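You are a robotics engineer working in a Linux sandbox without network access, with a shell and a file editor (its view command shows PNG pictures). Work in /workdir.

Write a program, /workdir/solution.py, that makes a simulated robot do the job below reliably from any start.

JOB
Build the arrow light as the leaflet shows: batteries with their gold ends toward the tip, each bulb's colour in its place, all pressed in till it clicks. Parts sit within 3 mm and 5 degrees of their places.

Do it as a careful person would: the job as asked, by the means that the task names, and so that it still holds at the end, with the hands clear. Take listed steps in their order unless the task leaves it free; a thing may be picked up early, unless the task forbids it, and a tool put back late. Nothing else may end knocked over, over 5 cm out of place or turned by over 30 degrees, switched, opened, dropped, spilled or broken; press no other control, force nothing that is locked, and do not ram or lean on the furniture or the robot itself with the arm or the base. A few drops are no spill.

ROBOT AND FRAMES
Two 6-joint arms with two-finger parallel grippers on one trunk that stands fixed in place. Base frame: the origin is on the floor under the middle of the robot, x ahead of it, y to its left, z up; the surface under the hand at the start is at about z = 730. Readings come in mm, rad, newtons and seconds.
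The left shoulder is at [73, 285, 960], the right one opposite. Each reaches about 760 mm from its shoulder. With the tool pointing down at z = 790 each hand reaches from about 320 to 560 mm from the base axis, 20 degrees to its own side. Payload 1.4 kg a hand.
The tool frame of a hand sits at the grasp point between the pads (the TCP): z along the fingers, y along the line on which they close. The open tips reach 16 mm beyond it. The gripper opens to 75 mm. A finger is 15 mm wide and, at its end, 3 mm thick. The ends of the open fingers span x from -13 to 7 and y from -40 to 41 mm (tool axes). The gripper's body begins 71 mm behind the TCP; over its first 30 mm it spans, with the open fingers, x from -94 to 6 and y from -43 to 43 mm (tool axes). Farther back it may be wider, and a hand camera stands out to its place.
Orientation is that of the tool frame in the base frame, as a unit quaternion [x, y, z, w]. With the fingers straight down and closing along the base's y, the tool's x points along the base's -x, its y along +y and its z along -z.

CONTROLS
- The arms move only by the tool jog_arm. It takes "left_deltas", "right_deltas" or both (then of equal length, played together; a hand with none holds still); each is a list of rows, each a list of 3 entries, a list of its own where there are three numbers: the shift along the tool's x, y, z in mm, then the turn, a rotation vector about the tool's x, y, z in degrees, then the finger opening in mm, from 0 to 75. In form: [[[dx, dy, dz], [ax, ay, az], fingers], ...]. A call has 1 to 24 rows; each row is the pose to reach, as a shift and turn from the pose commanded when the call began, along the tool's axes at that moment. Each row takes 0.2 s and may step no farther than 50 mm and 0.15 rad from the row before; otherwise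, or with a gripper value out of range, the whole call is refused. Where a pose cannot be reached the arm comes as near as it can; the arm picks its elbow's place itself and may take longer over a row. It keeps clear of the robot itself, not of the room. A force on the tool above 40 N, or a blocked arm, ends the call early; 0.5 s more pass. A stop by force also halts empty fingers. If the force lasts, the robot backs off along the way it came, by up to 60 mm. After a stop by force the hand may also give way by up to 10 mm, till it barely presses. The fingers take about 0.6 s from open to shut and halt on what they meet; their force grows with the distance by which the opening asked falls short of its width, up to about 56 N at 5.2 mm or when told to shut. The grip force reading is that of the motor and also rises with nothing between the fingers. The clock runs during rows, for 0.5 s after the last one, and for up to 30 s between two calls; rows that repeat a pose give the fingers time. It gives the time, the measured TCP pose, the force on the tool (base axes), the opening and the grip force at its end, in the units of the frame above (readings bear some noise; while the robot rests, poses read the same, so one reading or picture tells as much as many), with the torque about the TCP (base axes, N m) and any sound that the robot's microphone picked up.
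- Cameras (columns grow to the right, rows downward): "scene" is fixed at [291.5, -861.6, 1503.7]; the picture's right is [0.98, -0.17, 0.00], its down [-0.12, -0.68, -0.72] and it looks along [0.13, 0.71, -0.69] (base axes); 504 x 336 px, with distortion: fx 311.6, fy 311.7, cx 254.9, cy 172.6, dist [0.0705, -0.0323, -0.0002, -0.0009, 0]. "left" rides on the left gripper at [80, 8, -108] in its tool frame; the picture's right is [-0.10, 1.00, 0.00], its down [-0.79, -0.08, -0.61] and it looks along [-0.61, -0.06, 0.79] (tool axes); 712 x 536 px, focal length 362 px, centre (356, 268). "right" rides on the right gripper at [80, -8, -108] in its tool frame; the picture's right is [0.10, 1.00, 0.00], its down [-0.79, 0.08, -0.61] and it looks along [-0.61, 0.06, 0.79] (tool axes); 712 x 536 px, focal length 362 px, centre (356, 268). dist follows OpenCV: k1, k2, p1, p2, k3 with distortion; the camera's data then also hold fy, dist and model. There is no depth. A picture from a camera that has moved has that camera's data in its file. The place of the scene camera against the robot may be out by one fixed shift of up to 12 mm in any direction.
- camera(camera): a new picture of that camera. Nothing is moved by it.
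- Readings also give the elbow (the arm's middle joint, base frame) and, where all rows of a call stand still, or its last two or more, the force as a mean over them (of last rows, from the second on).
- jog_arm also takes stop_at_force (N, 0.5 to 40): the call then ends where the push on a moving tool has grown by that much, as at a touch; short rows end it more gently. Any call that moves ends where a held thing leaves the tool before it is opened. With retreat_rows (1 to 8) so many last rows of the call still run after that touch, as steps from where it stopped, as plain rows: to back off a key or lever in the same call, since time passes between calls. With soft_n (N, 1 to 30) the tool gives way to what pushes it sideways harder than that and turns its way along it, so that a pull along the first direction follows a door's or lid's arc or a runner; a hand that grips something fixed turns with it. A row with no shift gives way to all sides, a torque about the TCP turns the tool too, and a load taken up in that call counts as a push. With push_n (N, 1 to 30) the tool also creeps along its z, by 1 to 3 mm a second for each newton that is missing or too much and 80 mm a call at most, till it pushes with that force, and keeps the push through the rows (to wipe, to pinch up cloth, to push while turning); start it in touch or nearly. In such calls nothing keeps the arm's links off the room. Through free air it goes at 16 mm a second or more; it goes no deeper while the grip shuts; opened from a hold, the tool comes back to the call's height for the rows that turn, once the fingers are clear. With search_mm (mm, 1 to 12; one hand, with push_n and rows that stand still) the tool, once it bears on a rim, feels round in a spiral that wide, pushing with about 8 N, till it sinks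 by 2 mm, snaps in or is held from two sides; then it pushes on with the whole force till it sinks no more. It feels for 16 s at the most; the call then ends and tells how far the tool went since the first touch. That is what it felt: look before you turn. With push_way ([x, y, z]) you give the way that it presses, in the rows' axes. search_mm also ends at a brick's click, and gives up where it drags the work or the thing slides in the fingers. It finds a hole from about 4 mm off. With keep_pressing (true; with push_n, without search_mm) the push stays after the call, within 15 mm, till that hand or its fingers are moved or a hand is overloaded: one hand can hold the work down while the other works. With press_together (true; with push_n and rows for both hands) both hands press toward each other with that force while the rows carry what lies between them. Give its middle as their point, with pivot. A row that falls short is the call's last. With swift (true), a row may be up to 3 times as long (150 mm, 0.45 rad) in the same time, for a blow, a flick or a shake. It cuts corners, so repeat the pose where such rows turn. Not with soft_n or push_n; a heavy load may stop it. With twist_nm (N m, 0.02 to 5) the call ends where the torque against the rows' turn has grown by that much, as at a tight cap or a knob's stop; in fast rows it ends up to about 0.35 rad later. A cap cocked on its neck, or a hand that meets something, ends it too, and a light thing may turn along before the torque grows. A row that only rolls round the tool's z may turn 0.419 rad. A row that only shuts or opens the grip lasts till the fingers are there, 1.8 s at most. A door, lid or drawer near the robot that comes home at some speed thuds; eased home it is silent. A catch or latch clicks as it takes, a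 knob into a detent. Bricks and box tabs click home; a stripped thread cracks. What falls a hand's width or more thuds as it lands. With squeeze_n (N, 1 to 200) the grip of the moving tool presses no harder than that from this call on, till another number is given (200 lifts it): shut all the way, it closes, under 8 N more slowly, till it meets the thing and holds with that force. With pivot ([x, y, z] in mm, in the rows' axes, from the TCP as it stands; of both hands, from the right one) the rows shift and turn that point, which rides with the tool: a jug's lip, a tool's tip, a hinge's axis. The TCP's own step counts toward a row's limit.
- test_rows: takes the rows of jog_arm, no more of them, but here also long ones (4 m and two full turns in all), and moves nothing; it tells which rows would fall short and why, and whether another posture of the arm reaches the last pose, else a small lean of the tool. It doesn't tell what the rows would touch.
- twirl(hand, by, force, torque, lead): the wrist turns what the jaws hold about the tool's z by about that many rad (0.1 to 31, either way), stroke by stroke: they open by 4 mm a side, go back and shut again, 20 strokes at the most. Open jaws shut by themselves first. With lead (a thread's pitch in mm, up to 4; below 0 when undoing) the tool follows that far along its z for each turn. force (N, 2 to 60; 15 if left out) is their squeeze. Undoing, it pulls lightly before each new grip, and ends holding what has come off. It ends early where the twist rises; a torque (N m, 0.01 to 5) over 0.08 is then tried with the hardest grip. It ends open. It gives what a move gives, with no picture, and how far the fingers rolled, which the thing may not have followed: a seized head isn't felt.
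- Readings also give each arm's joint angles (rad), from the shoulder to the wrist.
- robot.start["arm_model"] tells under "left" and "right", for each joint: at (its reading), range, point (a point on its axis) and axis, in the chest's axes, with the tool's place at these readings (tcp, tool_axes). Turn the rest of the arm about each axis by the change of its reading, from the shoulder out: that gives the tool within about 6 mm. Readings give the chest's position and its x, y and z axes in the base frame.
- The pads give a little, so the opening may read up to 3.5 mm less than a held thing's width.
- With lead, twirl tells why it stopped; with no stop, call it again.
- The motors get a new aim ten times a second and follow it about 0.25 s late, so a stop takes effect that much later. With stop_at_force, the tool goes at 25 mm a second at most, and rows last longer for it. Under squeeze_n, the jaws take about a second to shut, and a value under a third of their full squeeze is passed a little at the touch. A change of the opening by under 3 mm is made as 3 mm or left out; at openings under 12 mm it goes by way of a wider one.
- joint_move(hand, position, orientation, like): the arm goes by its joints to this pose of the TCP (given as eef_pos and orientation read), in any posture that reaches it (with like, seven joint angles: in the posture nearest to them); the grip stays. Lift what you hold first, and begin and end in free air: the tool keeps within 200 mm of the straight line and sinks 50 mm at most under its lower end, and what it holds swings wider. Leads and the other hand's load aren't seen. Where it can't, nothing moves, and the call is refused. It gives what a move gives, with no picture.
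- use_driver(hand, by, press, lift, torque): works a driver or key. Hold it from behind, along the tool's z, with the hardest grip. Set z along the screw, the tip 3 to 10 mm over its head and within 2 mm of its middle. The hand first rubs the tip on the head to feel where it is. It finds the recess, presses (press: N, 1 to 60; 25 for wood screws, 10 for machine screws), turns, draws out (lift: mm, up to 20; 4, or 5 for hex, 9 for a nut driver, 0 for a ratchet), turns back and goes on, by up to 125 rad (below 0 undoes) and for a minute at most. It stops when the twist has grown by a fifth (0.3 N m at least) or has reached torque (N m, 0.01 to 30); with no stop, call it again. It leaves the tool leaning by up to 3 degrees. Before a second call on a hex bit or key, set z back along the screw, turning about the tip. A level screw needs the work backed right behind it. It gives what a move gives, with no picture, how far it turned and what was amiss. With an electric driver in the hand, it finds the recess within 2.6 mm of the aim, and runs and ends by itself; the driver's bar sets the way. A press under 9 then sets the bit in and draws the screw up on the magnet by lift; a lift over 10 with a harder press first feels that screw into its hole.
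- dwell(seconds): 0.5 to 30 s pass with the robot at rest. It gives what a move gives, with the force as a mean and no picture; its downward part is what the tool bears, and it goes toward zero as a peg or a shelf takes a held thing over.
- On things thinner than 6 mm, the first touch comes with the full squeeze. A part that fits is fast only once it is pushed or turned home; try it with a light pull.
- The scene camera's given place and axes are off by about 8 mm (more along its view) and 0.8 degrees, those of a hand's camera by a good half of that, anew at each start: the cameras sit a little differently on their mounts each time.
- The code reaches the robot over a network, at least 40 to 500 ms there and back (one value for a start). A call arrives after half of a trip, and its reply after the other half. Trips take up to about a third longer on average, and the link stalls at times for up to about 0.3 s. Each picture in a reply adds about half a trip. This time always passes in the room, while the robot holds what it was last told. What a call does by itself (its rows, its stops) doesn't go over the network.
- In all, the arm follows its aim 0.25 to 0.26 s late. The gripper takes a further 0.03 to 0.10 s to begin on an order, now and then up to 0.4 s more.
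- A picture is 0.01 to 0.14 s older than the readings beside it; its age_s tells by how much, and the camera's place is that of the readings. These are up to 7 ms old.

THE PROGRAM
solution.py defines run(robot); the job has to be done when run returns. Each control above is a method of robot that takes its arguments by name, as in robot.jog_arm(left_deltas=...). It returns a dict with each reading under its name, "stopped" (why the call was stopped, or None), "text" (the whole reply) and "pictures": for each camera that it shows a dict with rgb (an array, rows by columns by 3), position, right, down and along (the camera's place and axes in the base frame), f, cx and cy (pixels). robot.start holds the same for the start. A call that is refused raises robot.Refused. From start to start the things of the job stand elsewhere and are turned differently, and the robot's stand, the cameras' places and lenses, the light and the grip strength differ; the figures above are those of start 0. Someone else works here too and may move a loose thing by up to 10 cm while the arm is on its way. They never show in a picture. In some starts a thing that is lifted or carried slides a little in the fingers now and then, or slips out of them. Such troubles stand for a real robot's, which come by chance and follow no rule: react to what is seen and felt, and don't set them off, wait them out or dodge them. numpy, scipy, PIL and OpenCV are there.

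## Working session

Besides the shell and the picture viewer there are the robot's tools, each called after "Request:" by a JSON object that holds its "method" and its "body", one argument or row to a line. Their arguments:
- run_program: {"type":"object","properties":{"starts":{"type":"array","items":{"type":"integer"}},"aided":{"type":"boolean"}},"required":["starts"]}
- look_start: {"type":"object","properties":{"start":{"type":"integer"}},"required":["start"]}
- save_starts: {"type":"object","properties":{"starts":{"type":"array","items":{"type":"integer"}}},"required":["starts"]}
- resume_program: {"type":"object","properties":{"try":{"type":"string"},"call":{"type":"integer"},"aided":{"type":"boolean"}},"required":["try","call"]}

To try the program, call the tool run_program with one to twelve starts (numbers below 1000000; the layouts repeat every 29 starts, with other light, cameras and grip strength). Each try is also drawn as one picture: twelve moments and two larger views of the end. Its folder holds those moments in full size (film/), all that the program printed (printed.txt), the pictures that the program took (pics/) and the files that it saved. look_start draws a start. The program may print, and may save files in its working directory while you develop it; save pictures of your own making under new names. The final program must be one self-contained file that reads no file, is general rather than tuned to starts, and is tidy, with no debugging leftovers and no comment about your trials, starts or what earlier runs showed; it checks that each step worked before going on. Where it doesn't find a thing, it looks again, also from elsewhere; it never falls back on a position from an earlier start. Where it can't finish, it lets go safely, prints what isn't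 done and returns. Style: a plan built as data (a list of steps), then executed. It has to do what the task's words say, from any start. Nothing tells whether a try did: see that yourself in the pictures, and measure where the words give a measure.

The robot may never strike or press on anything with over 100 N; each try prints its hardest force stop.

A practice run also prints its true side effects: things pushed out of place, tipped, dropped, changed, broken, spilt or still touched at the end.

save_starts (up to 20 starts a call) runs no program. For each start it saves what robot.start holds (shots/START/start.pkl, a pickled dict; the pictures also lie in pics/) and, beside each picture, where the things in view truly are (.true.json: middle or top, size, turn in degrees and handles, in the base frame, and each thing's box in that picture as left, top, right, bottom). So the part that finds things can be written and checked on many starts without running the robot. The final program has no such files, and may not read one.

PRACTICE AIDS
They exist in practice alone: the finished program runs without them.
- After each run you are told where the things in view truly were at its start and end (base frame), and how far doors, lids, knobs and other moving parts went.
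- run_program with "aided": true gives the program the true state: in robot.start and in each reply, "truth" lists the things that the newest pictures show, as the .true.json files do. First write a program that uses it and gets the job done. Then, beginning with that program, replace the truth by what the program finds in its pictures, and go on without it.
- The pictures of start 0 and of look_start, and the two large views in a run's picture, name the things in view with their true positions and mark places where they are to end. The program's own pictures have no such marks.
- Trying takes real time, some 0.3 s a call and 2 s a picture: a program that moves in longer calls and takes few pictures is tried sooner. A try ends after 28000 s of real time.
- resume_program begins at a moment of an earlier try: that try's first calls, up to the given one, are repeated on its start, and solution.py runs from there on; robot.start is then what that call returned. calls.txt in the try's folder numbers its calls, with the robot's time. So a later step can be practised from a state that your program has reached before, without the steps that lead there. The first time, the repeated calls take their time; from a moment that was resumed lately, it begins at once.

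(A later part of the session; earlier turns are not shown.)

```bash
cd /workdir; cat src/see.py src/parts.py
```

```text
# ---------------------------------------------------------------- finding the large things

LARGE = {  # shape, height of its underside, outline, height and colours of that outline
    'case': (case_shape(), TABLE, ARROW, CASE_RIM, ('dim', 'dark')),
    'face': (SHAPES['face'], TABLE + 21, ARROW, FACE_RIM, ('teal',)),
    'board': (board_shape(), TABLE, oblong((0, 0), 145, 110), BOARD_TOP, ('wood',))}
CLOSED = closed_shape()
GRID = np.stack(np.meshgrid(np.arange(110, 860, 5.), np.arange(-860, 860, 5.), indexing='ij'), -1)


def table_colour(pictures):
    """The commonest plain, light colour in the upper part of the pictures."""
    px = np.vstack([p['rgb'][:300:6, ::6].reshape(-1, 3) for p in pictures]).astype(float) + 1
    px = px[(px[:, 2] > .97 * px[:, 0]) & (px[:, 2] < 1.35 * px[:, 0]) & (px[:, 2] < 1.3 * px[:, 1])]
    return np.median(px[px[:, 1] > .6 * np.percentile(px[:, 1], 80)], axis=0)


def from_above(view, image, z):
    """The image laid on the level z over GRID; zero where it shows nothing."""
    X = apply(inv(view.camera), np.dstack([GRID, np.full(GRID.shape[:2], z)]))
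    px = np.where((X[..., 2:] > 60) & (X[..., 2:] < 750), view.pixels(X), -9).astype(np.float32)
    return cv2.remap((image * view.mask).astype(np.float32), px[..., 0], px[..., 1], cv2.INTER_LINEAR)


def bare_table(views):
    """Over GRID: how far it is to the nearest place that the views do not show as bare table."""
    votes = sum(from_above(view, view.colour('table') - .4, TABLE) for view in views)
    bare = cv2.morphologyEx((votes > 0).astype(np.uint8), cv2.MORPH_CLOSE, np.ones((3, 3), np.uint8))
    return 5 * cv2.distanceTransform(np.pad(bare, 1), cv2.DIST_L2, 5)[1:-1, 1:-1]


def outline_matches(view, outline, z, colour):
    """The turns and places at which the outline best covers that colour."""
    same, other = from_above(view, view.colour(colour), z), from_above(view, ~view.colour(colour), z)
    if same.sum() < 300:
        return []
    i, j = np.nonzero(cv2.blur(same, (15, 15)) > min(.3, cv2.blur(same, (15, 15)).max() / 2))
    crop = np.s_[max(i.min() - 20, 0):i.max() + 20, max(j.min() - 20, 0):j.max() + 20]
    found = []
    for yaw in range(0, 360, 6):
        inside = np.zeros((81, 81), np.float32)
        corners = outline @ rz(yaw)[:2, :2].T / 5 + 40
        cv2.fillPoly(inside, [np.round(corners[:, ::-1] * 16).astype(np.int32)], 1, shift=4)
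        around = cv2.dilate(inside, np.ones((9, 9), np.uint8)) - inside
        score = sum(cv2.filter2D(image[crop], -1, kernel / inside.sum(), borderType=cv2.BORDER_CONSTANT)
                    for image, kernel in ((same, inside - 1.5 * around), (other, -.4 * inside)))
        found.append((score.max(), yaw, GRID[crop][np.unravel_index(score.argmax(), score.shape)]))
    best = []
    for score, yaw, at in sorted(found, key=lambda f: -f[0]):
        if score > .2 and all(abs((yaw - b[0] + 180) % 360 - 180) > 25 for b in best):
            best.append((yaw, at))
    return best[:3]


def coarse(view, colour):
    """The view with nothing but that colour's patches, their holes filled."""
    patches = cv2.morphologyEx(view.colour(colour).astype(np.uint8), cv2.MORPH_CLOSE, np.ones((5, 5), np.uint8))
    cv2.drawContours(patches, cv2.findContours(patches, cv2.RETR_EXTERNAL, cv2.CHAIN_APPROX_SIMPLE)[0], -1, 1, -1)
    plain = copy.copy(view)
    plain.im = cv2.GaussianBlur(np.dstack([patches * np.float32(170)] * 3), (0, 0), 1.5)
    plain.mask = cv2.erode(view.mask.astype(np.uint8), np.ones((13, 13), np.uint8)) > 0
    return plain


def shifted_guesses(view, shape, T):
    """The few places within 16 mm of T at which the view best bears out the thing's edges."""
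    P, normal, signed, channel = shape.samples(view, inv(view.camera) @ T)
    if len(P) < 20:
        return []
    guesses, scores = pose(p=combinations(range(-16, 17, 4), range(-16, 17, 4), [0]).T) @ T, []
    reach = max(3, round(2.4 * view.f / view.distance(T[:3, 3])))
    for guess in guesses:
        strength = view.edges(view.sees(apply(guess, P)), normal, signed, channel, reach)[1]
        scores.append(np.minimum(strength / 14, 1).sum())
    return guesses[np.argsort(scores)[-3:]]


def settle(view, shape, T, doubt, enough=.85):
    """Fits a large thing near T, also from shifted guesses if it does not fit well at once."""
    def attempt(guess):
        return fit([(view, view.camera)], shape, guess, doubt, (8, 6, 5, 4, 3, 3, 2, 2))

    best = attempt(T)
    if best[1] < enough:
        best = max([best] + [attempt(guess) for guess in shifted_guesses(view, shape, T)], key=lambda f: f[1])
    for shift in 3.5 * np.vstack([np.eye(3), -np.eye(3)]):
        if .25 < best[1] < enough:
            best = max(best, attempt(nudge(best[0], np.r_[0, 0, 0, shift])), key=lambda f: f[1])
    return best


def outline_fits(view, large, z, doubt):
    """Fits of a large thing at about the height z, wherever its outline matches; doubt gives the doubt about a guess."""
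    shape, _, outline, height, colours = large
    for colour in colours:
        for yaw, at in outline_matches(view, outline, z + .7 * height, colour):
            T = pose(rz(yaw), [*at, z])
            for seen, model, reaches in ((coarse(view, colour), Slab(outline, height), (30, 30, 20, 20, 12, 8, 5, 5)),
                                         (view, shape, (14, 14, 10, 10))):
                yield settle(view, shape, fit([(seen, view.camera)], model, T, doubt(T), reaches)[0], doubt(T))


class Sight:
    """Keeps the calibration and the places of the large things up to date from the hands' pictures."""

    def __init__(self):
        self.cal, self.white, self.large, self.closed = Calibration(), {}, dict(LARGE), False

    def close(self, closed):
        """Notes whether the case has the face on."""
        self.closed, self.large['case'] = closed, (CLOSED, TABLE, ARROW, CASE_RIM + FACE_RIM, ('teal',)) if closed else LARGE['case']

    def learn_fingers(self, hand, shots):
        """Finds the camera's place on the hand from where it sees the fingertips."""
        pictures = [shot[0] for shot in shots]
        self.white[hand] = table_colour(pictures)
        view = View(dict(pictures[0], rgb=np.percentile([p['rgb'] for p in pictures], 80, axis=0)), self.white[hand])
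        fingers = finger_shape(np.median([shot[2] for shot in shots]))
        fits = [fit([(view, np.eye(4))], fingers, inv(nudge(MOUNT[hand], np.r_[0, 0, 0, x, y, 0])), spread(.2, 6),
                    (10, 10, 7, 5, 3, 3, 2, 2)) for x, y in itertools.product((-5, 0, 5), repeat=2)]
        T, share, _, told = max(fits, key=lambda f: f[2])
        if share > .7:
            self.cal.learn(lambda x: inv(self.cal.mount(hand, x)), hand, None, T, told)
        return share > .7

    def view(self, hand, shot):
        picture, q, width = shot
        self.cal.travel(hand, q)
        view = View(picture, self.white[hand])
        view.hand, view.q, view.found = hand, q, {}
        view.mask = finger_mask(view, self.cal.mount(hand), width, 4)
        self.aim(view)
        return view

    def aim(self, view):
        view.camera = self.cal.camera(view.hand, view.q)
        view.tool = view.camera @ inv(self.cal.mount(view.hand))

    def accept(self, view, name, found, least=70):
        T, share, hits, told = found
        if share < .68 or hits < least:
            return False
        model, seen = self.cal.sighting(view.hand, view.q, name), inv(view.camera) @ T
        if name not in self.cal.height or not self.cal.learn(model, view.hand, name, seen, told, 30):
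            if hits < 130:
                return False
            before = copy.deepcopy(self.cal.__dict__)
            self.cal.place(name, pose(T[:3, :3], [*T[:2, 3], self.large[name][1]]))
            if not self.cal.learn(model, view.hand, name, seen, told, 30):
                self.cal.__dict__ = before
                return False
        view.found[name] = seen
        self.aim(view)
        return True

    def track(self, view, name, least=70):
        """Follows a large thing by at least so many edge samples; where it is not, searches the view for it."""
        shape, z = self.large[name][:2]
        if name in self.cal.height:
            T = self.cal.thing(name)
            if len(shape.samples(view, inv(view.camera) @ T)[0]) < 1.3 * least:
                return False
            if self.accept(view, name, settle(view, shape, T, self.cal.doubt(view.hand, view.q, T, 2, 4)), least):
                return True
        fits = outline_fits(view, self.large[name], z, lambda T: self.cal.doubt(view.hand, view.q, T, 10, 30))
        return any(self.accept(view, name, found) for found in fits)

    def survey(self, hand, shots, names):
        """Learns from a round of pictures; gives them as views."""
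        self.learn_fingers(hand, shots)
        views = [self.view(hand, shot) for shot in shots]
        for _ in range(2):
            for view in views:
                self.cal.travel(hand, view.q)
                self.aim(view)
                for name in names:
                    self.track(view, name)
        return views
# ---------------------------------------------------------------- finding the loose parts

LEVELS = TABLE + np.array([0, BOARD_TOP, CASE_RIM + FACE_PLATE])


class Part:
    """A loose part. Bulbs, batteries and the knob have z along their axis, toward the globe's top,
    the gold end and the lid; a bulb's origin is the middle of its globe.

    flat tells that it rests squarely on what is under it, snags how often it gave trouble."""

    def __init__(self, kind, T, score=0., snags=0):
        self.kind, self.T, self.score, self.snags, self.flat = kind, T, score, snags, False

    @property
    def place(self):
        return self.T[:3, 3]

    def overlaps(self, other):
        reach = {'face': 400, 'plaque': 60, 'battery': 13}.get(self.kind, 20) if self.kind == other.kind else 12
        return np.linalg.norm(self.place - other.place) < reach


def filled(mask, size):
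    mask = cv2.morphologyEx(mask.astype(np.uint8), cv2.MORPH_CLOSE, cv2.getStructuringElement(cv2.MORPH_ELLIPSE, (size, size)))
    return cv2.drawContours(mask, cv2.findContours(mask, cv2.RETR_EXTERNAL, cv2.CHAIN_APPROX_SIMPLE)[0], -1, 1, -1)


def hulls_of(mask):
    return [cv2.convexHull(c) for c in cv2.findContours(filled(mask, 3), cv2.RETR_EXTERNAL, cv2.CHAIN_APPROX_SIMPLE)[0]]


def on_table(X):
    return 150 < X[0] < (780 if X[1] < -200 else 690) and abs(X[1]) < 730 and TABLE - 6 < X[2] < TABLE + 90


def spots(view, mask, radius, level):
    """The middles, at that level, of the patches that are about twice radius thick."""
    depth, found = cv2.distanceTransform(np.pad(mask, 1), cv2.DIST_L2, 5)[1:-1, 1:-1], []
    rows, cols = np.nonzero((depth >= cv2.dilate(depth, np.ones((7, 7), np.uint8))) & (depth > 2.5))
    for i in np.argsort(-depth[rows, cols])[:150]:
        X = view.on_level([cols[i], rows[i]], level)
        away = apply(inv(view.camera), X)[2]
        size = depth[rows[i], cols[i]] * away / view.f / radius
        if on_table(X) and away < 560 and .55 < size < 1.7 and all(np.linalg.norm(X - Y) > 1.4 * radius for Y in found):
            found.append(X)
    return found


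def share_of(view, mask, where):
    where = where & view.mask
    return mask[where].mean() if where.any() else 0.


def outward_shape(kind, T):
    """What shows of a part at T; a standing bulb's stem is inside something."""
    return GLOBES[kind] if kind in GLOBES and T[2, 2] > .95 else SHAPES[kind]


def judge(view, kind, T):
    """How much speaks for that part at T, and the share of its edges that the picture shows."""
    shape = outward_shape(kind, T)
    seen = evidence([(view, view.camera)], shape, T)[0]
    if len(seen) < 14:
        return -99., 0.
    score, share = (seen - .4).sum(), seen.mean()
    if kind in ROUND:
        patch = shape.patch(view, inv(view.camera) @ T)
        if kind == 'battery':
            wanted = [(patch == 1, view.colour('gold') | view.colour('yellow'), .15), (patch == 2, view.colour('navy'), .4)]
        else:
            wanted = [(patch == 1, view.colour('dim' if kind == 'knob' else kind), .35)]
        for where, mask, least in wanted:
            if (where & view.mask).sum() > 25 and share_of(view, mask, where) < least:
                return -99., 0.
        if kind in COLOUR_CHANNEL:
            stem = (patch == 2) & view.mask
            score -= .25 * np.sqrt(stem.sum()) * share_of(view, view.colour('wood') | view.colour(kind), stem)
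    return score, share


def best_guess(view, kind, guesses, doubt, keep=4):
    """The best of the guessed poses after fitting, as a Part, or None."""
    sights, best = [(view, view.camera)], None
    if len(guesses) > keep:
        guesses = sorted(guesses, key=lambda T: -(evidence(sights, outward_shape(kind, T), T, 4)[0] - .4).sum())[:keep]
    for T in guesses:
        T = fit(sights, outward_shape(kind, T), T, doubt(T), (7, 5, 4, 3, 2, 2))[0]
        score, share = judge(view, kind, T)
        if share > (.72 if kind == 'knob' else .45) and on_table(T[:3, 3]) and (best is None or score > best.score):
            best = Part(kind, T, score)
    return best


def best_of(parts):
    return max(filter(None, parts), key=lambda part: part.score, default=None)


def lying_doubt(swing, tilt, shift, rise):
    return lambda T: outer_spread(T, [tilt, tilt, swing], [shift, shift, rise])


def rested(view, part, ground):
    """The part fitted again as resting squarely on what is under it, where that fits as well."""
    kind, axis = part.kind, part.T[:3, 2 if part.kind in ROUND else 0]
    if kind == 'face' or (kind in GLOBES and axis[2] > .95) or (kind == 'knob' and axis[2] < .8):
        return part
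    best = None
    for level in LEVELS:
        T = pose(rz(heading(axis)) @ LYING[kind][:3, :3], view.on_level(view.sees(part.place), level + LYING[kind][2, 3]))
        under = ground.heights(apply(T, FEET[kind]))
        square = (np.abs(under[[0, 2]] - level) < 1).all()
        if abs(T[2, 3] - part.place[2]) < 12 and (square or (kind in GLOBES and abs(under[0, 0] - level) < 1)):
            again = best_guess(view, kind, [T if square else pose(part.T[:3, :3], T[:3, 3])], lying_doubt(8, .7 if square else 6, 5, 1.2))
            if again and again.score > .85 * part.score - 2:
                again.flat = square
                best = best_of([best, again])
    return best or part


def find_bulbs(view, kind, wanted, ground):
    ball = Body([(lathe([(13.3 * np.sin(a), 13.3 * np.cos(a)) for a in np.linspace(.1, 3.04, 12)], 24), COLOUR_CHANNEL[kind], 1)])
    patches = cv2.drawContours(np.zeros(view.mask.shape, np.uint8), hulls_of(view.colour(kind)), -1, 1, -1)
    for X in filter(wanted, spots(view, patches, 13, TABLE + 22)):
        X = fit([(view, view.camera)], ball, pose(p=X), spread(.1, [12, 12, 9]), (12, 12, 8, 6, 4, 4))[0][:3, 3]
        levels = [view.on_level(view.sees(X), level + 13) for level in LEVELS]
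        at = [Y for Y in levels if ground.heights(Y)[2] > Y[2] - 14][-1]
        found = [best_guess(view, kind, [pose(rz(a) @ ry(t), at) for a in range(0, 360, 12) for t in (75, 94)], lying_doubt(15, 6, 6, 2), 6)]
        for top in (HOLDER_TOP, SOCKET_TOP):
            at = view.on_level(view.sees(X), TABLE + top + 18)
            if ground.heights(at)[0] > TABLE + top - 2 and (standing := best_guess(view, kind, [pose(p=at)], lying_doubt(1, 1, 5, 1.5))):
                standing.flat = True
                standing.score *= 1.25
                found.append(standing)
        yield best_of(found)


def find_batteries(view, wanted):
    navy, done = filled(view.colour('navy'), 5), set()
    labels = cv2.connectedComponents(navy)[1]
    for X in filter(wanted, spots(view, navy, 7, TABLE + 13)):
        rows, cols = np.nonzero(labels == labels[tuple(np.round(view.sees(X)).astype(int)[::-1])])
        near = view.on_level(np.c_[cols, rows], TABLE + 13)
        middle = near[np.linalg.norm(near - X, axis=1) < 40].mean(0)
        if tuple(middle.round()) not in done:
            done.add(tuple(middle.round()))
            anchors = [view.on_level(view.sees(middle), TABLE + z) for z in (8, 17, 28)] + [X]
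            guesses = [nudge(pose(rz(a) @ ry(t), at), [0, 0, 0, 0, 0, 7.5]) for at in anchors for a in range(0, 360, 12) for t in (75, 90, 105)]
            yield best_guess(view, 'battery', guesses, lying_doubt(12, 6, 8, 4), 8)


def find_plaque(view, wanted, bulbs):
    text = view.without([(SHAPES['red'].blocks, part.T) for part in bulbs if part.kind == 'red']).colour('pink')
    rows, cols = np.nonzero(text & (cv2.blur(view.colour('white') * np.float32(1), (15, 15)) > .08))
    points = view.on_level(np.c_[cols, rows], TABLE + 20)[:, :2]
    points = points[(points[:, 0] > 150) & (points[:, 0] < 830) & (np.abs(points[:, 1]) < 760)]
    cells = np.zeros((180, 400), np.uint8)
    index = tuple(((points - [130, -800]) // 4).astype(int).T)
    cells[index] = 1
    count, labels = cv2.connectedComponents(cv2.dilate(cells, np.ones((3, 3), np.uint8)))
    for k in range(1, count):
        letters = points[labels[index] == k]
        if len(letters) < 40 or not wanted(np.r_[letters.mean(0), TABLE]):
            continue
        way = np.linalg.eigh(np.cov(letters.T))[1][:, 1]
        along = (letters - letters.mean(0)) @ way
        length = np.ptp(along)
        if 28 < length < 100:
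            middle = view.sees([*(letters.mean(0) + way * (along.max() + along.min()) / 2), TABLE + 20])
            slides = [0] if length > 62 else np.arange(-1, 1.01, .25) * (72 - length) / 2
            guesses = [nudge(pose(rz(heading(way) + a) @ rx(t), view.on_level(middle, TABLE + z)), [0, 0, 0, s, 0, -7])
                       for a in (0, 180) for t in (-18, 0, 18) for z in (14, 19, 24, 32, 56) for s in slides]
            yield best_guess(view, 'plaque', guesses, lying_doubt(5, 8, 6, 4), 8)


def find_knob(view, wanted, ground):
    for hull in hulls_of(view.colour('dark')) + hulls_of(view.colour('dim')):
        middle, sides, _ = cv2.minAreaRect(hull)
        X = view.on_level(middle, TABLE + 17)
        narrow, wide = np.sort(sides) * apply(inv(view.camera), X)[2] / view.f
        if 14 < narrow and wide < 42 and on_table(X) and view.distance(X) < 560 and wanted(X):
            places = [view.on_level(middle, level + 10) for level in LEVELS]
            borne = [at for at in places if abs(ground.heights(at)[0] + 10 - at[2]) < 1]
            yield best_of(best_guess(view, 'knob', [pose(R, at) for R in turns for at in ats], lying_doubt(15, 2, 6, 2))
                          for turns, ats in (([np.eye(3)], places), (rz(np.arange(0, 360, 20)) @ ry(90), places), ([rx(180)], borne)))


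def find_face(view):
    for z in (TABLE + 21, TABLE + 3, TABLE + 40):
        for T, share, hits, _ in outline_fits(view, LARGE['face'], z, lying_doubt(10, 4, 30, 10)):
            if share > .7 and hits > 120:
                return Part('face', T, hits * share)
    return None


def find_parts(view, kinds, ground, wanted=lambda X: True):
    """The parts of these kinds that the view shows at the wanted places, the plainest first."""
    parts = [part for kind in COLOUR_CHANNEL if kind in kinds for part in find_bulbs(view, kind, wanted, ground) if part]
    parts += find_plaque(view, wanted, list(parts)) if 'plaque' in kinds else []
    parts += find_batteries(view, wanted) if 'battery' in kinds else []
    parts += find_knob(view, wanted, ground) if 'knob' in kinds else []
    parts += [find_face(view)] if 'face' in kinds else []
    return distinct(rested(view, part, ground) for part in distinct(part for part in parts if part and part.score > 3))


def distinct(parts):
    kept = []
    for part in sorted(parts, key=lambda p: -p.score):
        if not any(part.overlaps(other) for other in kept):
            kept.append(part)
    return kept


def refit(view, part, ground):
    """Corrects the part's pose from a closer view; tells whether the view shows it."""
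    if part.kind == 'face':
        T, share, hits, _ = settle(view, SHAPES['face'], part.T, lying_doubt(3, 1, 5, 3)(part.T))
        best = Part('face', T, hits * share) if share > .68 and hits > 70 else None
    else:
        guesses = [pose(part.T[:3, :3], part.place + [x, y, 0]) for x, y in itertools.product((0, -4, 4), repeat=2)]
        best = best_guess(view, part.kind, guesses, lying_doubt(6, .7, 4, 1.5) if part.flat else lying_doubt(6, 4, 4, 3), 9)
    if best is None:
        best = best_of(find_parts(view, [part.kind], ground, lambda X: np.linalg.norm(X - part.place) < 60))
        part.flat = bool(best and best.flat)
    if best:
        part.T = best.T
    return best is not None


def is_at(view, kind, T):
    """Whether the view shows a part of that kind at T."""
    best = best_guess(view, kind, [T], lying_doubt(2, 1, 2, 1.5))
    return bool(best) and np.linalg.norm(best.place - T[:3, 3]) < 4


def in_hand(view, kind, G):
    """The pose in the tool of a part that was held as G, from a view in the tool's frame."""
    def attempt(guess, turns, shift):
        T, share, hits, _ = fit([(view, view.camera)], SHAPES[kind], guess, outer_spread(guess, turns, [shift, .7, shift]),
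                                (10, 8, 6, 5, 4, 3, 2, 2))
        return share * (hits > 20), T

    swing = 8 if kind in GLOBES or kind == 'knob' else 2
    best = attempt(G, [swing, 3, swing], 1.5)
    for tilt, x, z in itertools.product((0, -14, 14), (0, -5, 5), (0, 5)):
        if best[0] > .7:
            break
        share, T = attempt(pose(ry(tilt) @ G[:3, :3], G[:3, 3] + [x, 0, z]), [swing, 7, swing], 3)
        best = (share, T) if share > best[0] + .1 else best
    return best[1] if best[0] > .45 else G
```

```bash
cd /workdir; cat src/plan.py; cat src/dev.py
```

```text
# ---------------------------------------------------------------- planning grasps and places

def box_faces(low, high, step):
    axes = [np.linspace(a, b, int((b - a) / step) + 2) for a, b in zip(low, high)]
    P = np.stack(np.meshgrid(*axes), -1).reshape(-1, 3)
    return P[((P == low) | (P == high)).any(1)]


def finger_points():
    """Points on one finger, whose inner face is at y = 0."""
    back, thick = np.array(FINGER_BACK + [(-45, -62)])[:0:-1], np.array(FINGER_THICK + [(30, -62)])[::-1]
    return np.array([(x, y, z) for z in (15.5, 13, 10, 6, 2, -3, -8, -14, -20, -28, -36, -44, -52, -60)
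                     for x in np.linspace(np.interp(z, back[:, 1], back[:, 0]), 6.3, 5)
                     for y in (0, np.interp(z, thick[:, 1], thick[:, 0]))])


FINGER = finger_points()
PALM = np.vstack([box_faces((-97, -52, -130), (10, 52, -68), 14), box_faces((-20, -68, -100), (10, 68, -62), 14),
                  box_faces((70, -32, -125), (104, 32, -86), 14), HAND[HAND[:, 2] < 0]])


def hand_points(opening):
    finger = FINGER + [0, opening / 2, 0]
    return np.vstack([finger, finger * [1, -1, 1], PALM])


def lowest(tools, opening):
    """The height of the hand's lowest point."""
    tips = [(x, s * (opening / 2 + 2.85), z) for s in (-1, 1) for x, z in FINGER_BACK[:3]]
    return apply(tools, np.vstack([tips, HAND[HAND[:, 2] < 0]]))[..., 2].min(-1)


class Ground:
    """The heights of things that lie on the table, given as (blocks, pose)."""

    CELL, CORNER, MARGINS = 1.5, np.array([60., -900.]), (0, 1.5, 3, 4.5, 6, 9, 15)

    def __init__(self, things):
        heights = np.full((600, 1200), TABLE, np.float32)
        blocks = [apply(T, block) for blocks, T in things for block in blocks]
        for X in sorted(blocks, key=lambda X: X[:, 2].max()):
            cells = np.round((X[:, :2] - self.CORNER)[:, ::-1] / self.CELL * 8).astype(np.int32)
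            cv2.fillConvexPoly(heights, cv2.convexHull(cells), float(X[:, 2].max()), shift=3)
        sizes = [2 * round(margin / self.CELL) + 1 for margin in self.MARGINS]
        self.layers = np.array([cv2.dilate(heights, cv2.getStructuringElement(cv2.MORPH_ELLIPSE, (n, n))) for n in sizes])

    def heights(self, X):
        """For each margin, the greatest height within it of each point."""
        i = np.clip(np.round((np.asarray(X)[..., :2] - self.CORNER) / self.CELL).astype(int), 0, [599, 1199])
        return self.layers[:, i[..., 0], i[..., 1]]

    def room(self, X):
        """How far the points may stray sideways and still be above everything; -1 if they are not."""
        free = (X[:, 2] > self.heights(X) + 1).all(1).sum()
        return self.MARGINS[free - 1] if free else -1


LEANS = (-42, -38, -34, -28, -20, -10, -5, 0, 5, 10, 20, 28, 34, 39, 43, 47)
Hold = namedtuple('Hold', 'point closing width opening pads skews rolls cost leans flips', defaults=((0,), (0,), 0, LEANS, (0, 180)))
Hold.__doc__ = """A way to hold a thing. point and closing are in its own frame; a thing that is round about its z
and held across has no closing. pads tell where between the fingers the point may lie, best first."""
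Grasp = namedtuple('Grasp', 'hold tool cost')
PAD_MIDDLE = -2.


def pads(*depths, x=PAD_MIDDLE):
    return [(x, 0, depth) for depth in depths]


def either_way(*angles):
    return [0] + [s * angle for angle in angles for s in (-1, 1)]


HOLDS = {
    'case': [Hold((-14.5, v, 26), (0, 1, 0), 31.5, 41, pads(2, 5)) for v in (39.25, -39.25)],
    'face': [Hold((u, v, 13), (0, 1, 0), 3, 16, pads(10), cost=abs(u + 10) / 15) for u in (-10, 5, -30, -55) for v in (53.5, -53.5)],
    'battery': [Hold((0, 0, 0), None, 14, opening, pads(9.5, 11, 12.5), either_way(10), either_way(8), cost) for opening, cost in ((27, 0), (21, 4))],
    'plaque': [Hold((u, 0, 0), (0, 1, 0), 28, 42, pads(10, 12, 14), either_way(8), either_way(8), abs(u) / 12) for u in either_way(18, 36)],
    'knob': [Hold((0, 0, 0), None, 21, 34, pads(9, 11, 7) + pads(11, x=1.5))],
    **{kind: [Hold((0, 0, 0), None, 25.7, opening, pads(6, 8, 10), either_way(15, 30), either_way(10, 20), cost) for opening, cost in ((38, 0), (32, 4))]
       for kind in COLOUR_CHANNEL}}
SPARE_BULB_HOLDS = [
    *(Hold((0, 0, 0), None, 25.7, opening, pads(9, 11.5), range(-90, 90, 15), either_way(10, 20, 28, 35, 40, 45), cost) for opening, cost in ((38, 2), (33, 6))),
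    Hold((0, 0, -9), UP, 47, 62, pads(8, 10, 12), cost=6),
    Hold((0, 0, -23), None, 11.2, 25, pads(11, 13, x=3), either_way(10, 20, 30), either_way(8, 16), 7, LEANS[-5:], (0,))]
SPARE_HOLDS = {  # only good for moving a part out of a corner, or in from afar
    'battery': [Hold((0, 0, u), None, 14, opening, pads(11, 12.5) + pads(11, 13, x=3), either_way(10, 20), either_way(8, 16, 24), abs(u) / 5 + cost)
                for opening, cost in ((27, 2), (21, 6)) for u in either_way(15)] + [Hold((0, 0, 0), UP, 50, 64, pads(8, 10, 12) + pads(12, x=3), cost=4)],
    'plaque': [Hold((u, 0, 0), (0, 1, 0), 28, 38, pads(12, 14, x=3), either_way(8, 16), either_way(8), 3 + abs(u) / 12) for u in either_way(20, 40)],
    'knob': [Hold((0, 0, 0), None, 21, 30, pads(11, 13, x=1.5), either_way(12), either_way(10, 20), 4)],
    **{kind: SPARE_BULB_HOLDS for kind in COLOUR_CHANNEL}}


def grasps(holds, P):
    """For each hold on a thing at P: the hold, the tool's poses and their costs."""
    for hold in holds:
        standing = hold.closing is None and abs(P[2, 2]) > .8
        if (hold.closing is UP or hold.point[2] < -20) and abs(P[2, 2]) > .5:
            continue
        y = np.array([0., 1, 0]) if standing else unit(np.cross(UP, P[:3, 2])) if hold.closing is None else P[:3, :3] @ hold.closing
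        x = unit(np.cross(y, UP))
        flip, skew, lean, roll, pad = combinations(range(0, 360, 15) if standing else hold.flips, (0,) if standing else hold.skews,
                                                   hold.leans, (0,) if standing else hold.rolls, range(len(hold.pads)))
        points = np.array(hold.pads)[pad.astype(int)]
        tools = pinned(np.c_[x, y, np.cross(x, y)] @ down(flip + skew, lean, roll), points, apply(P, hold.point))
        crooked = (skew / max(15, skew.max() / 1.5)) ** 2 + (roll / max(9, roll.max() / 3)) ** 2 + (lean / 32) ** 2
        yield hold, tools, hold.cost + crooked + np.linalg.norm(points - hold.pads[0], axis=1) / 2


def backed(tool, distance):
    """The tool's pose drawn back as steeply as it can be without the fingers moving sideways."""
    return pose(tool[:3, :3], tool[:3, 3] + distance * unit(UP - tool[:3, 1] * tool[2, 1]))


def pinched(kind, hold, G):
    """The thing's pose in the tool, G, once the pads have centred it and turned it flat to themselves."""
    y, axis = np.array([0., 1, 0]), G[:3, 2]
    closing = unit(y - axis * axis[1]) if hold.closing is None else G[:3, :3] @ hold.closing
    R = G[:3, :3] if kind in GLOBES and hold.closing is None else onto(closing * np.sign(closing[1]), y) @ G[:3, :3]
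    return pinned(R, hold.point, apply(G, hold.point) * [1, 0, 1])


def strain(arm, tools, rise=30):
    """A cost for the joints' nearness to their limits at and above the poses; infinite out of reach."""
    margin = np.minimum(arm.margin(tools), arm.margin(raised(tools, rise)))
    return np.where((margin > .09) & in_room(tools), 3 * np.clip(1 - margin / .4, 0, 1) ** 2, np.inf)


def feasible(arm, ground, tools, cost, opening, rise=30, least=1.5, width=None):
    """The poses that the arm reaches with room for its hand, as (cost, pose), about the cheapest first.

    With the width to which the fingers will close, a finger may have to rest on the table while they are open."""
    dip = np.maximum(0, TABLE + 1.01 - lowest(tools, opening))
    clear = dip == 0 if width is None else lowest(tools, width) > TABLE
    cost, points = np.where(clear, cost + dip + strain(arm, tools, rise), np.inf), hand_points(opening)
    for i in np.argsort(cost)[:np.isfinite(cost).sum()]:
        room = ground.room(apply(tools[i], points) + dip[i] * UP)
        if room >= least:
            yield cost[i] + 6 / max(room, 1), tools[i]


def cheapest(options, among=25):
    """The cheapest of the first few options, which begin with their cost; None if there are none."""
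    return min(itertools.islice(options, among), key=lambda option: option[0], default=None)


def placings(kind, P, G):
    """The tool's poses, with their costs, that put a thing held as G at P or as good as."""
    spins = np.arange(0, 360, 6) if kind in ROUND else np.zeros(1)
    tools = P @ pose(rz(spins)) @ inv(G)
    return tools, 12 * tools[:, 2, 1] ** 2 + 4 * (1 + tools[:, 2, 2])


def grounded(tools, kind, G, opening):
    """The tool's poses at the height at which the part held as G, or else the opening hand, just meets the table."""
    part = apply(tools @ G, np.vstack(SHAPES[kind].blocks))[..., 2].min(-1)
    return raised(tools, (TABLE - np.minimum(part, lowest(tools, opening) - 1.1))[..., None])


def layings(kind, G, opening):
    """The tool's best poses, with their costs, for laying a part held as G down along x at the origin.

    A knob that cannot be stood upright is laid on its side."""
    lean, roll = combinations(range(-40, 41, 4), range(-24, 25, 4))
    axes = down(0, lean, roll) @ G[:3, :3]
    slope = np.degrees(np.arcsin(np.clip(axes[:, 2, 2], -1, 1)))
    tilt = np.abs(slope - np.degrees(np.arcsin(LYING[kind][2, 2])))
    tilt = np.minimum(tilt, 38 + np.abs(slope)) if kind == 'knob' else tilt
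    along = axes[:, :, 0 if LYING[kind][2, 2] > .9 else 2]
    tools = grounded(pinned(down(-heading(along.T), lean, roll), G[:3, 3], TABLE * UP), kind, G, opening)
    cost = tilt / 3 + (lean / 32) ** 2 + (roll / 14) ** 2 + np.abs((tools @ G)[:, 2, 3] - TABLE - LYING[kind][2, 3]) / 2
    best = np.argsort(cost)[:16]
    return raised(tools[best], -TABLE), cost[best] - cost.min()


def suits(kind, G):
    """Whether a part that is held as G can go into its place."""
    x, y, z = -G[..., 0, 2], -G[..., 1, 2], -G[..., 2, 2]
    if kind == 'battery':
        return (np.abs(y) < .1) & (np.abs(z) < .22) & (np.abs(G[..., 0, 3] - PAD_MIDDLE) < 6)
    slant = np.degrees(np.arctan2(x, z))
    if kind in COLOUR_CHANNEL:
        return (np.abs(y) < .2) & (slant > 22) & (slant < 48)
    return (np.abs(y) < .2) & (np.abs(slant) < (50 if kind == 'knob' else 30))


def toppling(kind, G):
    """A cost for how far from upright a knob that is held as G would have to be put down."""
    return np.maximum(0, np.degrees(np.arccos(np.clip(-G[..., 2, 2], -1, 1))) - 35) / 4 * (kind == 'knob')


def followed(grasp, before, part):
    """The grasp's tool pose, shifted and swung as the part has been since it was at before."""
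    axis = 2 if part.kind in ROUND else 0
    swing = heading(part.T[:2, axis]) - heading(before[:2, axis]) if abs(before[2, axis]) < .8 else 0
    point = apply(inv(grasp.tool) @ before, grasp.hold.point)
    return pinned(rz(swing) @ grasp.tool[:3, :3], point, apply(part.T, grasp.hold.point))


def carry_ways(P, Q, height):
    """Both ways round for a large flat thing from P to Q at that height; it turns where nothing is near."""
    first, last = heading(P[:2, 0]), heading(Q[:2, 0])
    short = (last - first + 180) % 360 - 180
    for swing in (short, short - 360 * np.sign(short)):
        a, b = ([np.clip(T[0, 3], 345, 520) if abs(swing) > 8 else T[0, 3], T[1, 3]] for T in (P, Q))
        keys = np.array([[*P[:2, 3], 0], [*a, 0], [*b, swing], [*Q[:2, 3], swing]])
        run = np.r_[0, np.cumsum(np.linalg.norm(np.diff(keys, axis=0) * [1, 1, 4], axis=1) + 1e-6)]
        x, y, yaw = (np.interp(np.linspace(0, run[-1], int(run[-1] / 22) + 2), run, key) for key in keys.T)
        yield pose(rz(first + yaw), np.c_[x, y, np.full(len(x), height)])


def reaches_along(arm, tools):
    """Whether the arm can follow the poses without a jump."""
    return arm.margin(tools).min() > .07 and np.abs(np.diff(arm.joints(tools), axis=0)).max() < .6
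import pickle, io, os, time, traceback
np.set_printoptions(precision=1, suppress=True, linewidth=200)
cv2.setNumThreads(1)
G_ = globals()
class Log:
    """Development wrapper that records every call."""
    def __init__(s, robot):
        s.r = robot; s.start = robot.start; s.Refused = robot.Refused; s.log = []; s.n = 0; s.truth = robot.start.get('truth'); s.clock = 0; s.views = []; s.f = open('trace.txt', 'w')
    def say(s, *a):
        print(f'{s.n:4d} {s.clock:5.0f}', *a, file=s.f, flush=True)
    def __getattr__(s, n):
        if n.startswith('__'): raise AttributeError(n)
        def f(**k):
            s.n += 1
            try: r = getattr(s.r, n)(**k)
            except s.Refused as e:
                s.say('   # REFUSED', n, str(e)[:150]); raise
            s.log.append((s.n, n, k, {a: b for a, b in r.items() if a != 'pictures'})); s.last = r; s.clock = r.get('clock', s.clock)
            if n == 'camera': s.truth = r.get('truth')
            for line in r['text'].split('\n'):
                if (':' not in line[:45] and 'allow a turn' not in line and line != 'taken') or any(w in line for w in ('sound', 'click', 'heard', 'thud')): s.say('   #', line[:200])
            if r.get('stopped'): s.say('   # STOP', r['stopped'][:200])
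            return r
        return f
    def save(s):
        pickle.dump((s.log, s.views), open('log.pkl', 'wb'))
def named():
    d = {k: v for k, v in G_.items() if isinstance(v, type) and v.__module__ == Job.__module__}
    d.update(UP=UP, CLOSED=CLOSED); d.update({f'P{i}': s for i, s in enumerate(PLAN)}); d.update({f'H{k}{i}': h for k in HOLDS for i, h in enumerate(HOLDS[k] + SPARE_HOLDS.get(k, []))})
    d.update({'L' + k: v[0] for k, v in LARGE.items()})
    return d
def dump(job, robot, path):
    ids = {id(v): k for k, v in named().items()}; ids[id(robot)] = 'robot'
    class P(pickle.Pickler):
        def persistent_id(s, o): return ids.get(id(o))
    for a in job.arms.values(): a.reply = None
    P(open(path, 'wb')).dump((robot.n, job))
def restore(path, robot):
    d = named(); d['robot'] = robot
    class U(pickle.Unpickler):
        def persistent_load(s, k): return d[k]
    n, job = U(open(path, 'rb')).load()
    if robot is not None: robot.n = n
    job.working_poses = working_poses()
    return job
def f3(C): return f'({C[0,3]:.1f},{C[1,3]:.1f},{heading(C[:2,0]):.1f})'
def fp(p): return f'{p.kind} {p.place} ax{p.T[:3, 2 if p.kind in ROUND else 0].round(2).tolist()} flat={p.flat} s{p.score:.0f}'
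def ft(T): return f'{T[:3,3]} lean{np.degrees(np.arcsin(-T[2,0])):.0f} roll{np.degrees(np.arcsin(T[2,1])):.0f} yaw{heading(-T[:2,0]):.0f}'
def fg(h): return f'{h.G[:3,3]} z{h.G[:3,2].round(2).tolist()} x{h.G[:3,0].round(2).tolist()}'
KEY = {'battery': 'battery', 'plaque': 'plaque', 'knob': 'knob', 'face': 'teal', 'case': 'light case', 'red': 'red push', 'yellow': 'yellow push', 'blue': 'blue push'}
def terr(R, kind, T):
    X = apply(T, [0, 0, {'face': 9, 'case': 24}.get(kind, -9 * (kind in GLOBES))])
    c = [t for t in R.truth or [] if KEY[kind] in t['name']]
    if not c: return ''
    t = min(c, key=lambda t: np.linalg.norm(X - t['centre']))
    return f'err{X - t["centre"]}' + (f' dyaw{(heading(T[:2,0]) - t["yaw"] + 180) % 360 - 180:.1f}' if kind not in ROUND and 'yaw' in t else '')
def instrument(R):
    def wrap(cls, name, after=None, before=None):
        old = getattr(cls, name)
        def new(s, *a, **k):
            if before: R.say(name, before(s, *a, **k))
            r = old(s, *a, **k)
            if after: R.say(name, after(s, r, *a, **k))
            return r
        setattr(cls, name, new)
    def looked(s, v):
        R.views.append(dict(n=R.n, hand=v.hand, q=v.q, camera=v.camera, tool=v.tool, white=s.sight.white[v.hand], width=s.arm.width, mount=s.cal.mount(v.hand), found=set(v.found), truth=R.truth,
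                            things={k: s.cal.thing(k) for k in s.cal.height}, held=s.held and (s.held.part.kind, s.held.G), closed=s.sight.closed))
        return f'{v.hand[0]} {sorted(v.found)} ' + (f3(s.case) + ' ' + terr(R, 'case', s.case) if 'case' in v.found else '')
    wrap(Job, 'look', looked)
    wrap(Job, 'survey', lambda s, r: f'{ {k: f3(s.cal.thing(k)) for k in s.cal.height} }\n' + '\n'.join('        ' + fp(p) for p in s.loose))
    wrap(Job, 'inspect', lambda s, r, p: f'{fp(r)} {terr(R, r.kind, r.T)}' if r else f'NONE at {fp(p)}')
    wrap(Job, 'close_on', lambda s, r, p, g: f'width {s.arm.width:.1f} G {fg(s.held)}', lambda s, p, g: f'{s.arm.hand} {fp(p)} {terr(R, p.kind, p.T)} tool {ft(g.tool)} cost {g.cost:.1f} hold {g.hold.point} {g.hold.width}')
    wrap(Job, 'feel', lambda s, r, v: f'w{s.arm.width:.1f} {fg(s.held)} {terr(R, s.held.part.kind, v.tool @ s.held.G)}')
    wrap(Job, 'move_case', None, lambda s, g: f'{f3(s.case)} -> {f3(g)}')
    wrap(Job, 'set_aside', lambda s, r, *a: fp(s.loose[-1]), lambda s, *a: '')
    wrap(Job, 'lower', lambda s, r, st, t, se: f'h{r:.1f} off{(s.arm.pose - t)[:2, 3]} F{s.arm.force} search {se}', lambda s, st, t, se: ft(t))
    wrap(Job, 'miss', lambda s, r, st: f'{r[0]} turn {r[1]}')
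    wrap(Job, 'neighbour_in_the_way', None, lambda s, p: fp(p))
    wrap(Job, 'disown', None, lambda s, st: st.name)
    wrap(Job, 'height_over', lambda s, r, t: f'{r:.1f} F{s.arm.force}')
    wrap(Job, 'shows', lambda s, r, v, st: f'{r} {terr(R, st.kind, s.case @ st.seat)}')
    wrap(Job, 'press_home', lambda s, r, st, h: f'clicked {st in s.clicked}', lambda s, st, h: f'hard {h}')
    wrap(Job, 'recover', None, lambda s: f'held {bool(s.held)} width {s.arm.width:.1f}')
    wrap(Job, 'drop_it', None, lambda s: '')
    wrap(Job, 'find_case', None, lambda s: '')
    wrap(Arm, 'reach', lambda s, r, T, st: f'{(s.pose - T)[:3, 3]} F{s.force[2]:.1f}')
    wrap(Arm, 'push', None, lambda s, *a, **k: f'{a} {k}')
    old = Job.attempt
    def attempt(s, step):
        try: return old(s, step)
        except Failed as e:
            R.say('FAILED', e, [f'{f.name}:{f.lineno}' for f in traceback.extract_tb(e.__traceback__)][1:]); raise
    Job.attempt = attempt
def run(robot):
    R = Log(robot); instrument(R); cfg = {}
    if os.path.exists('/workdir/cfg.py'): exec(open('/workdir/cfg.py').read(), cfg)
    first, last = 0, cfg.get('last', 99)
    if cfg.get('resume') and robot.start['clock'] > 1:
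        job = restore(cfg['resume'], R); first = int(cfg['resume'].split('/c')[-1].split('.')[0])
        for a in job.arms.values(): a.sure = False; a.take(robot.start)
    else: job = Job(R)
    try:
        for i, step in list(enumerate(PLAN))[first:last + 1]:
            dump(job, R, f'c{i}.pkl'); R.say(f'======== {i} {step.name} cpu {time.process_time():.0f}')
            ok = job.do(step); R.save()
            if not ok: print('GAVE UP', step.name); break
        else: dump(job, R, f'c{i + 1}.pkl')
        job.finish(); print('clicked', len(job.clicked), 'clock', R.clock, 'cpu', round(time.process_time()))
    except Exception:
        R.say(traceback.format_exc()); print(traceback.format_exc()[-600:])
    finally: R.save()
```

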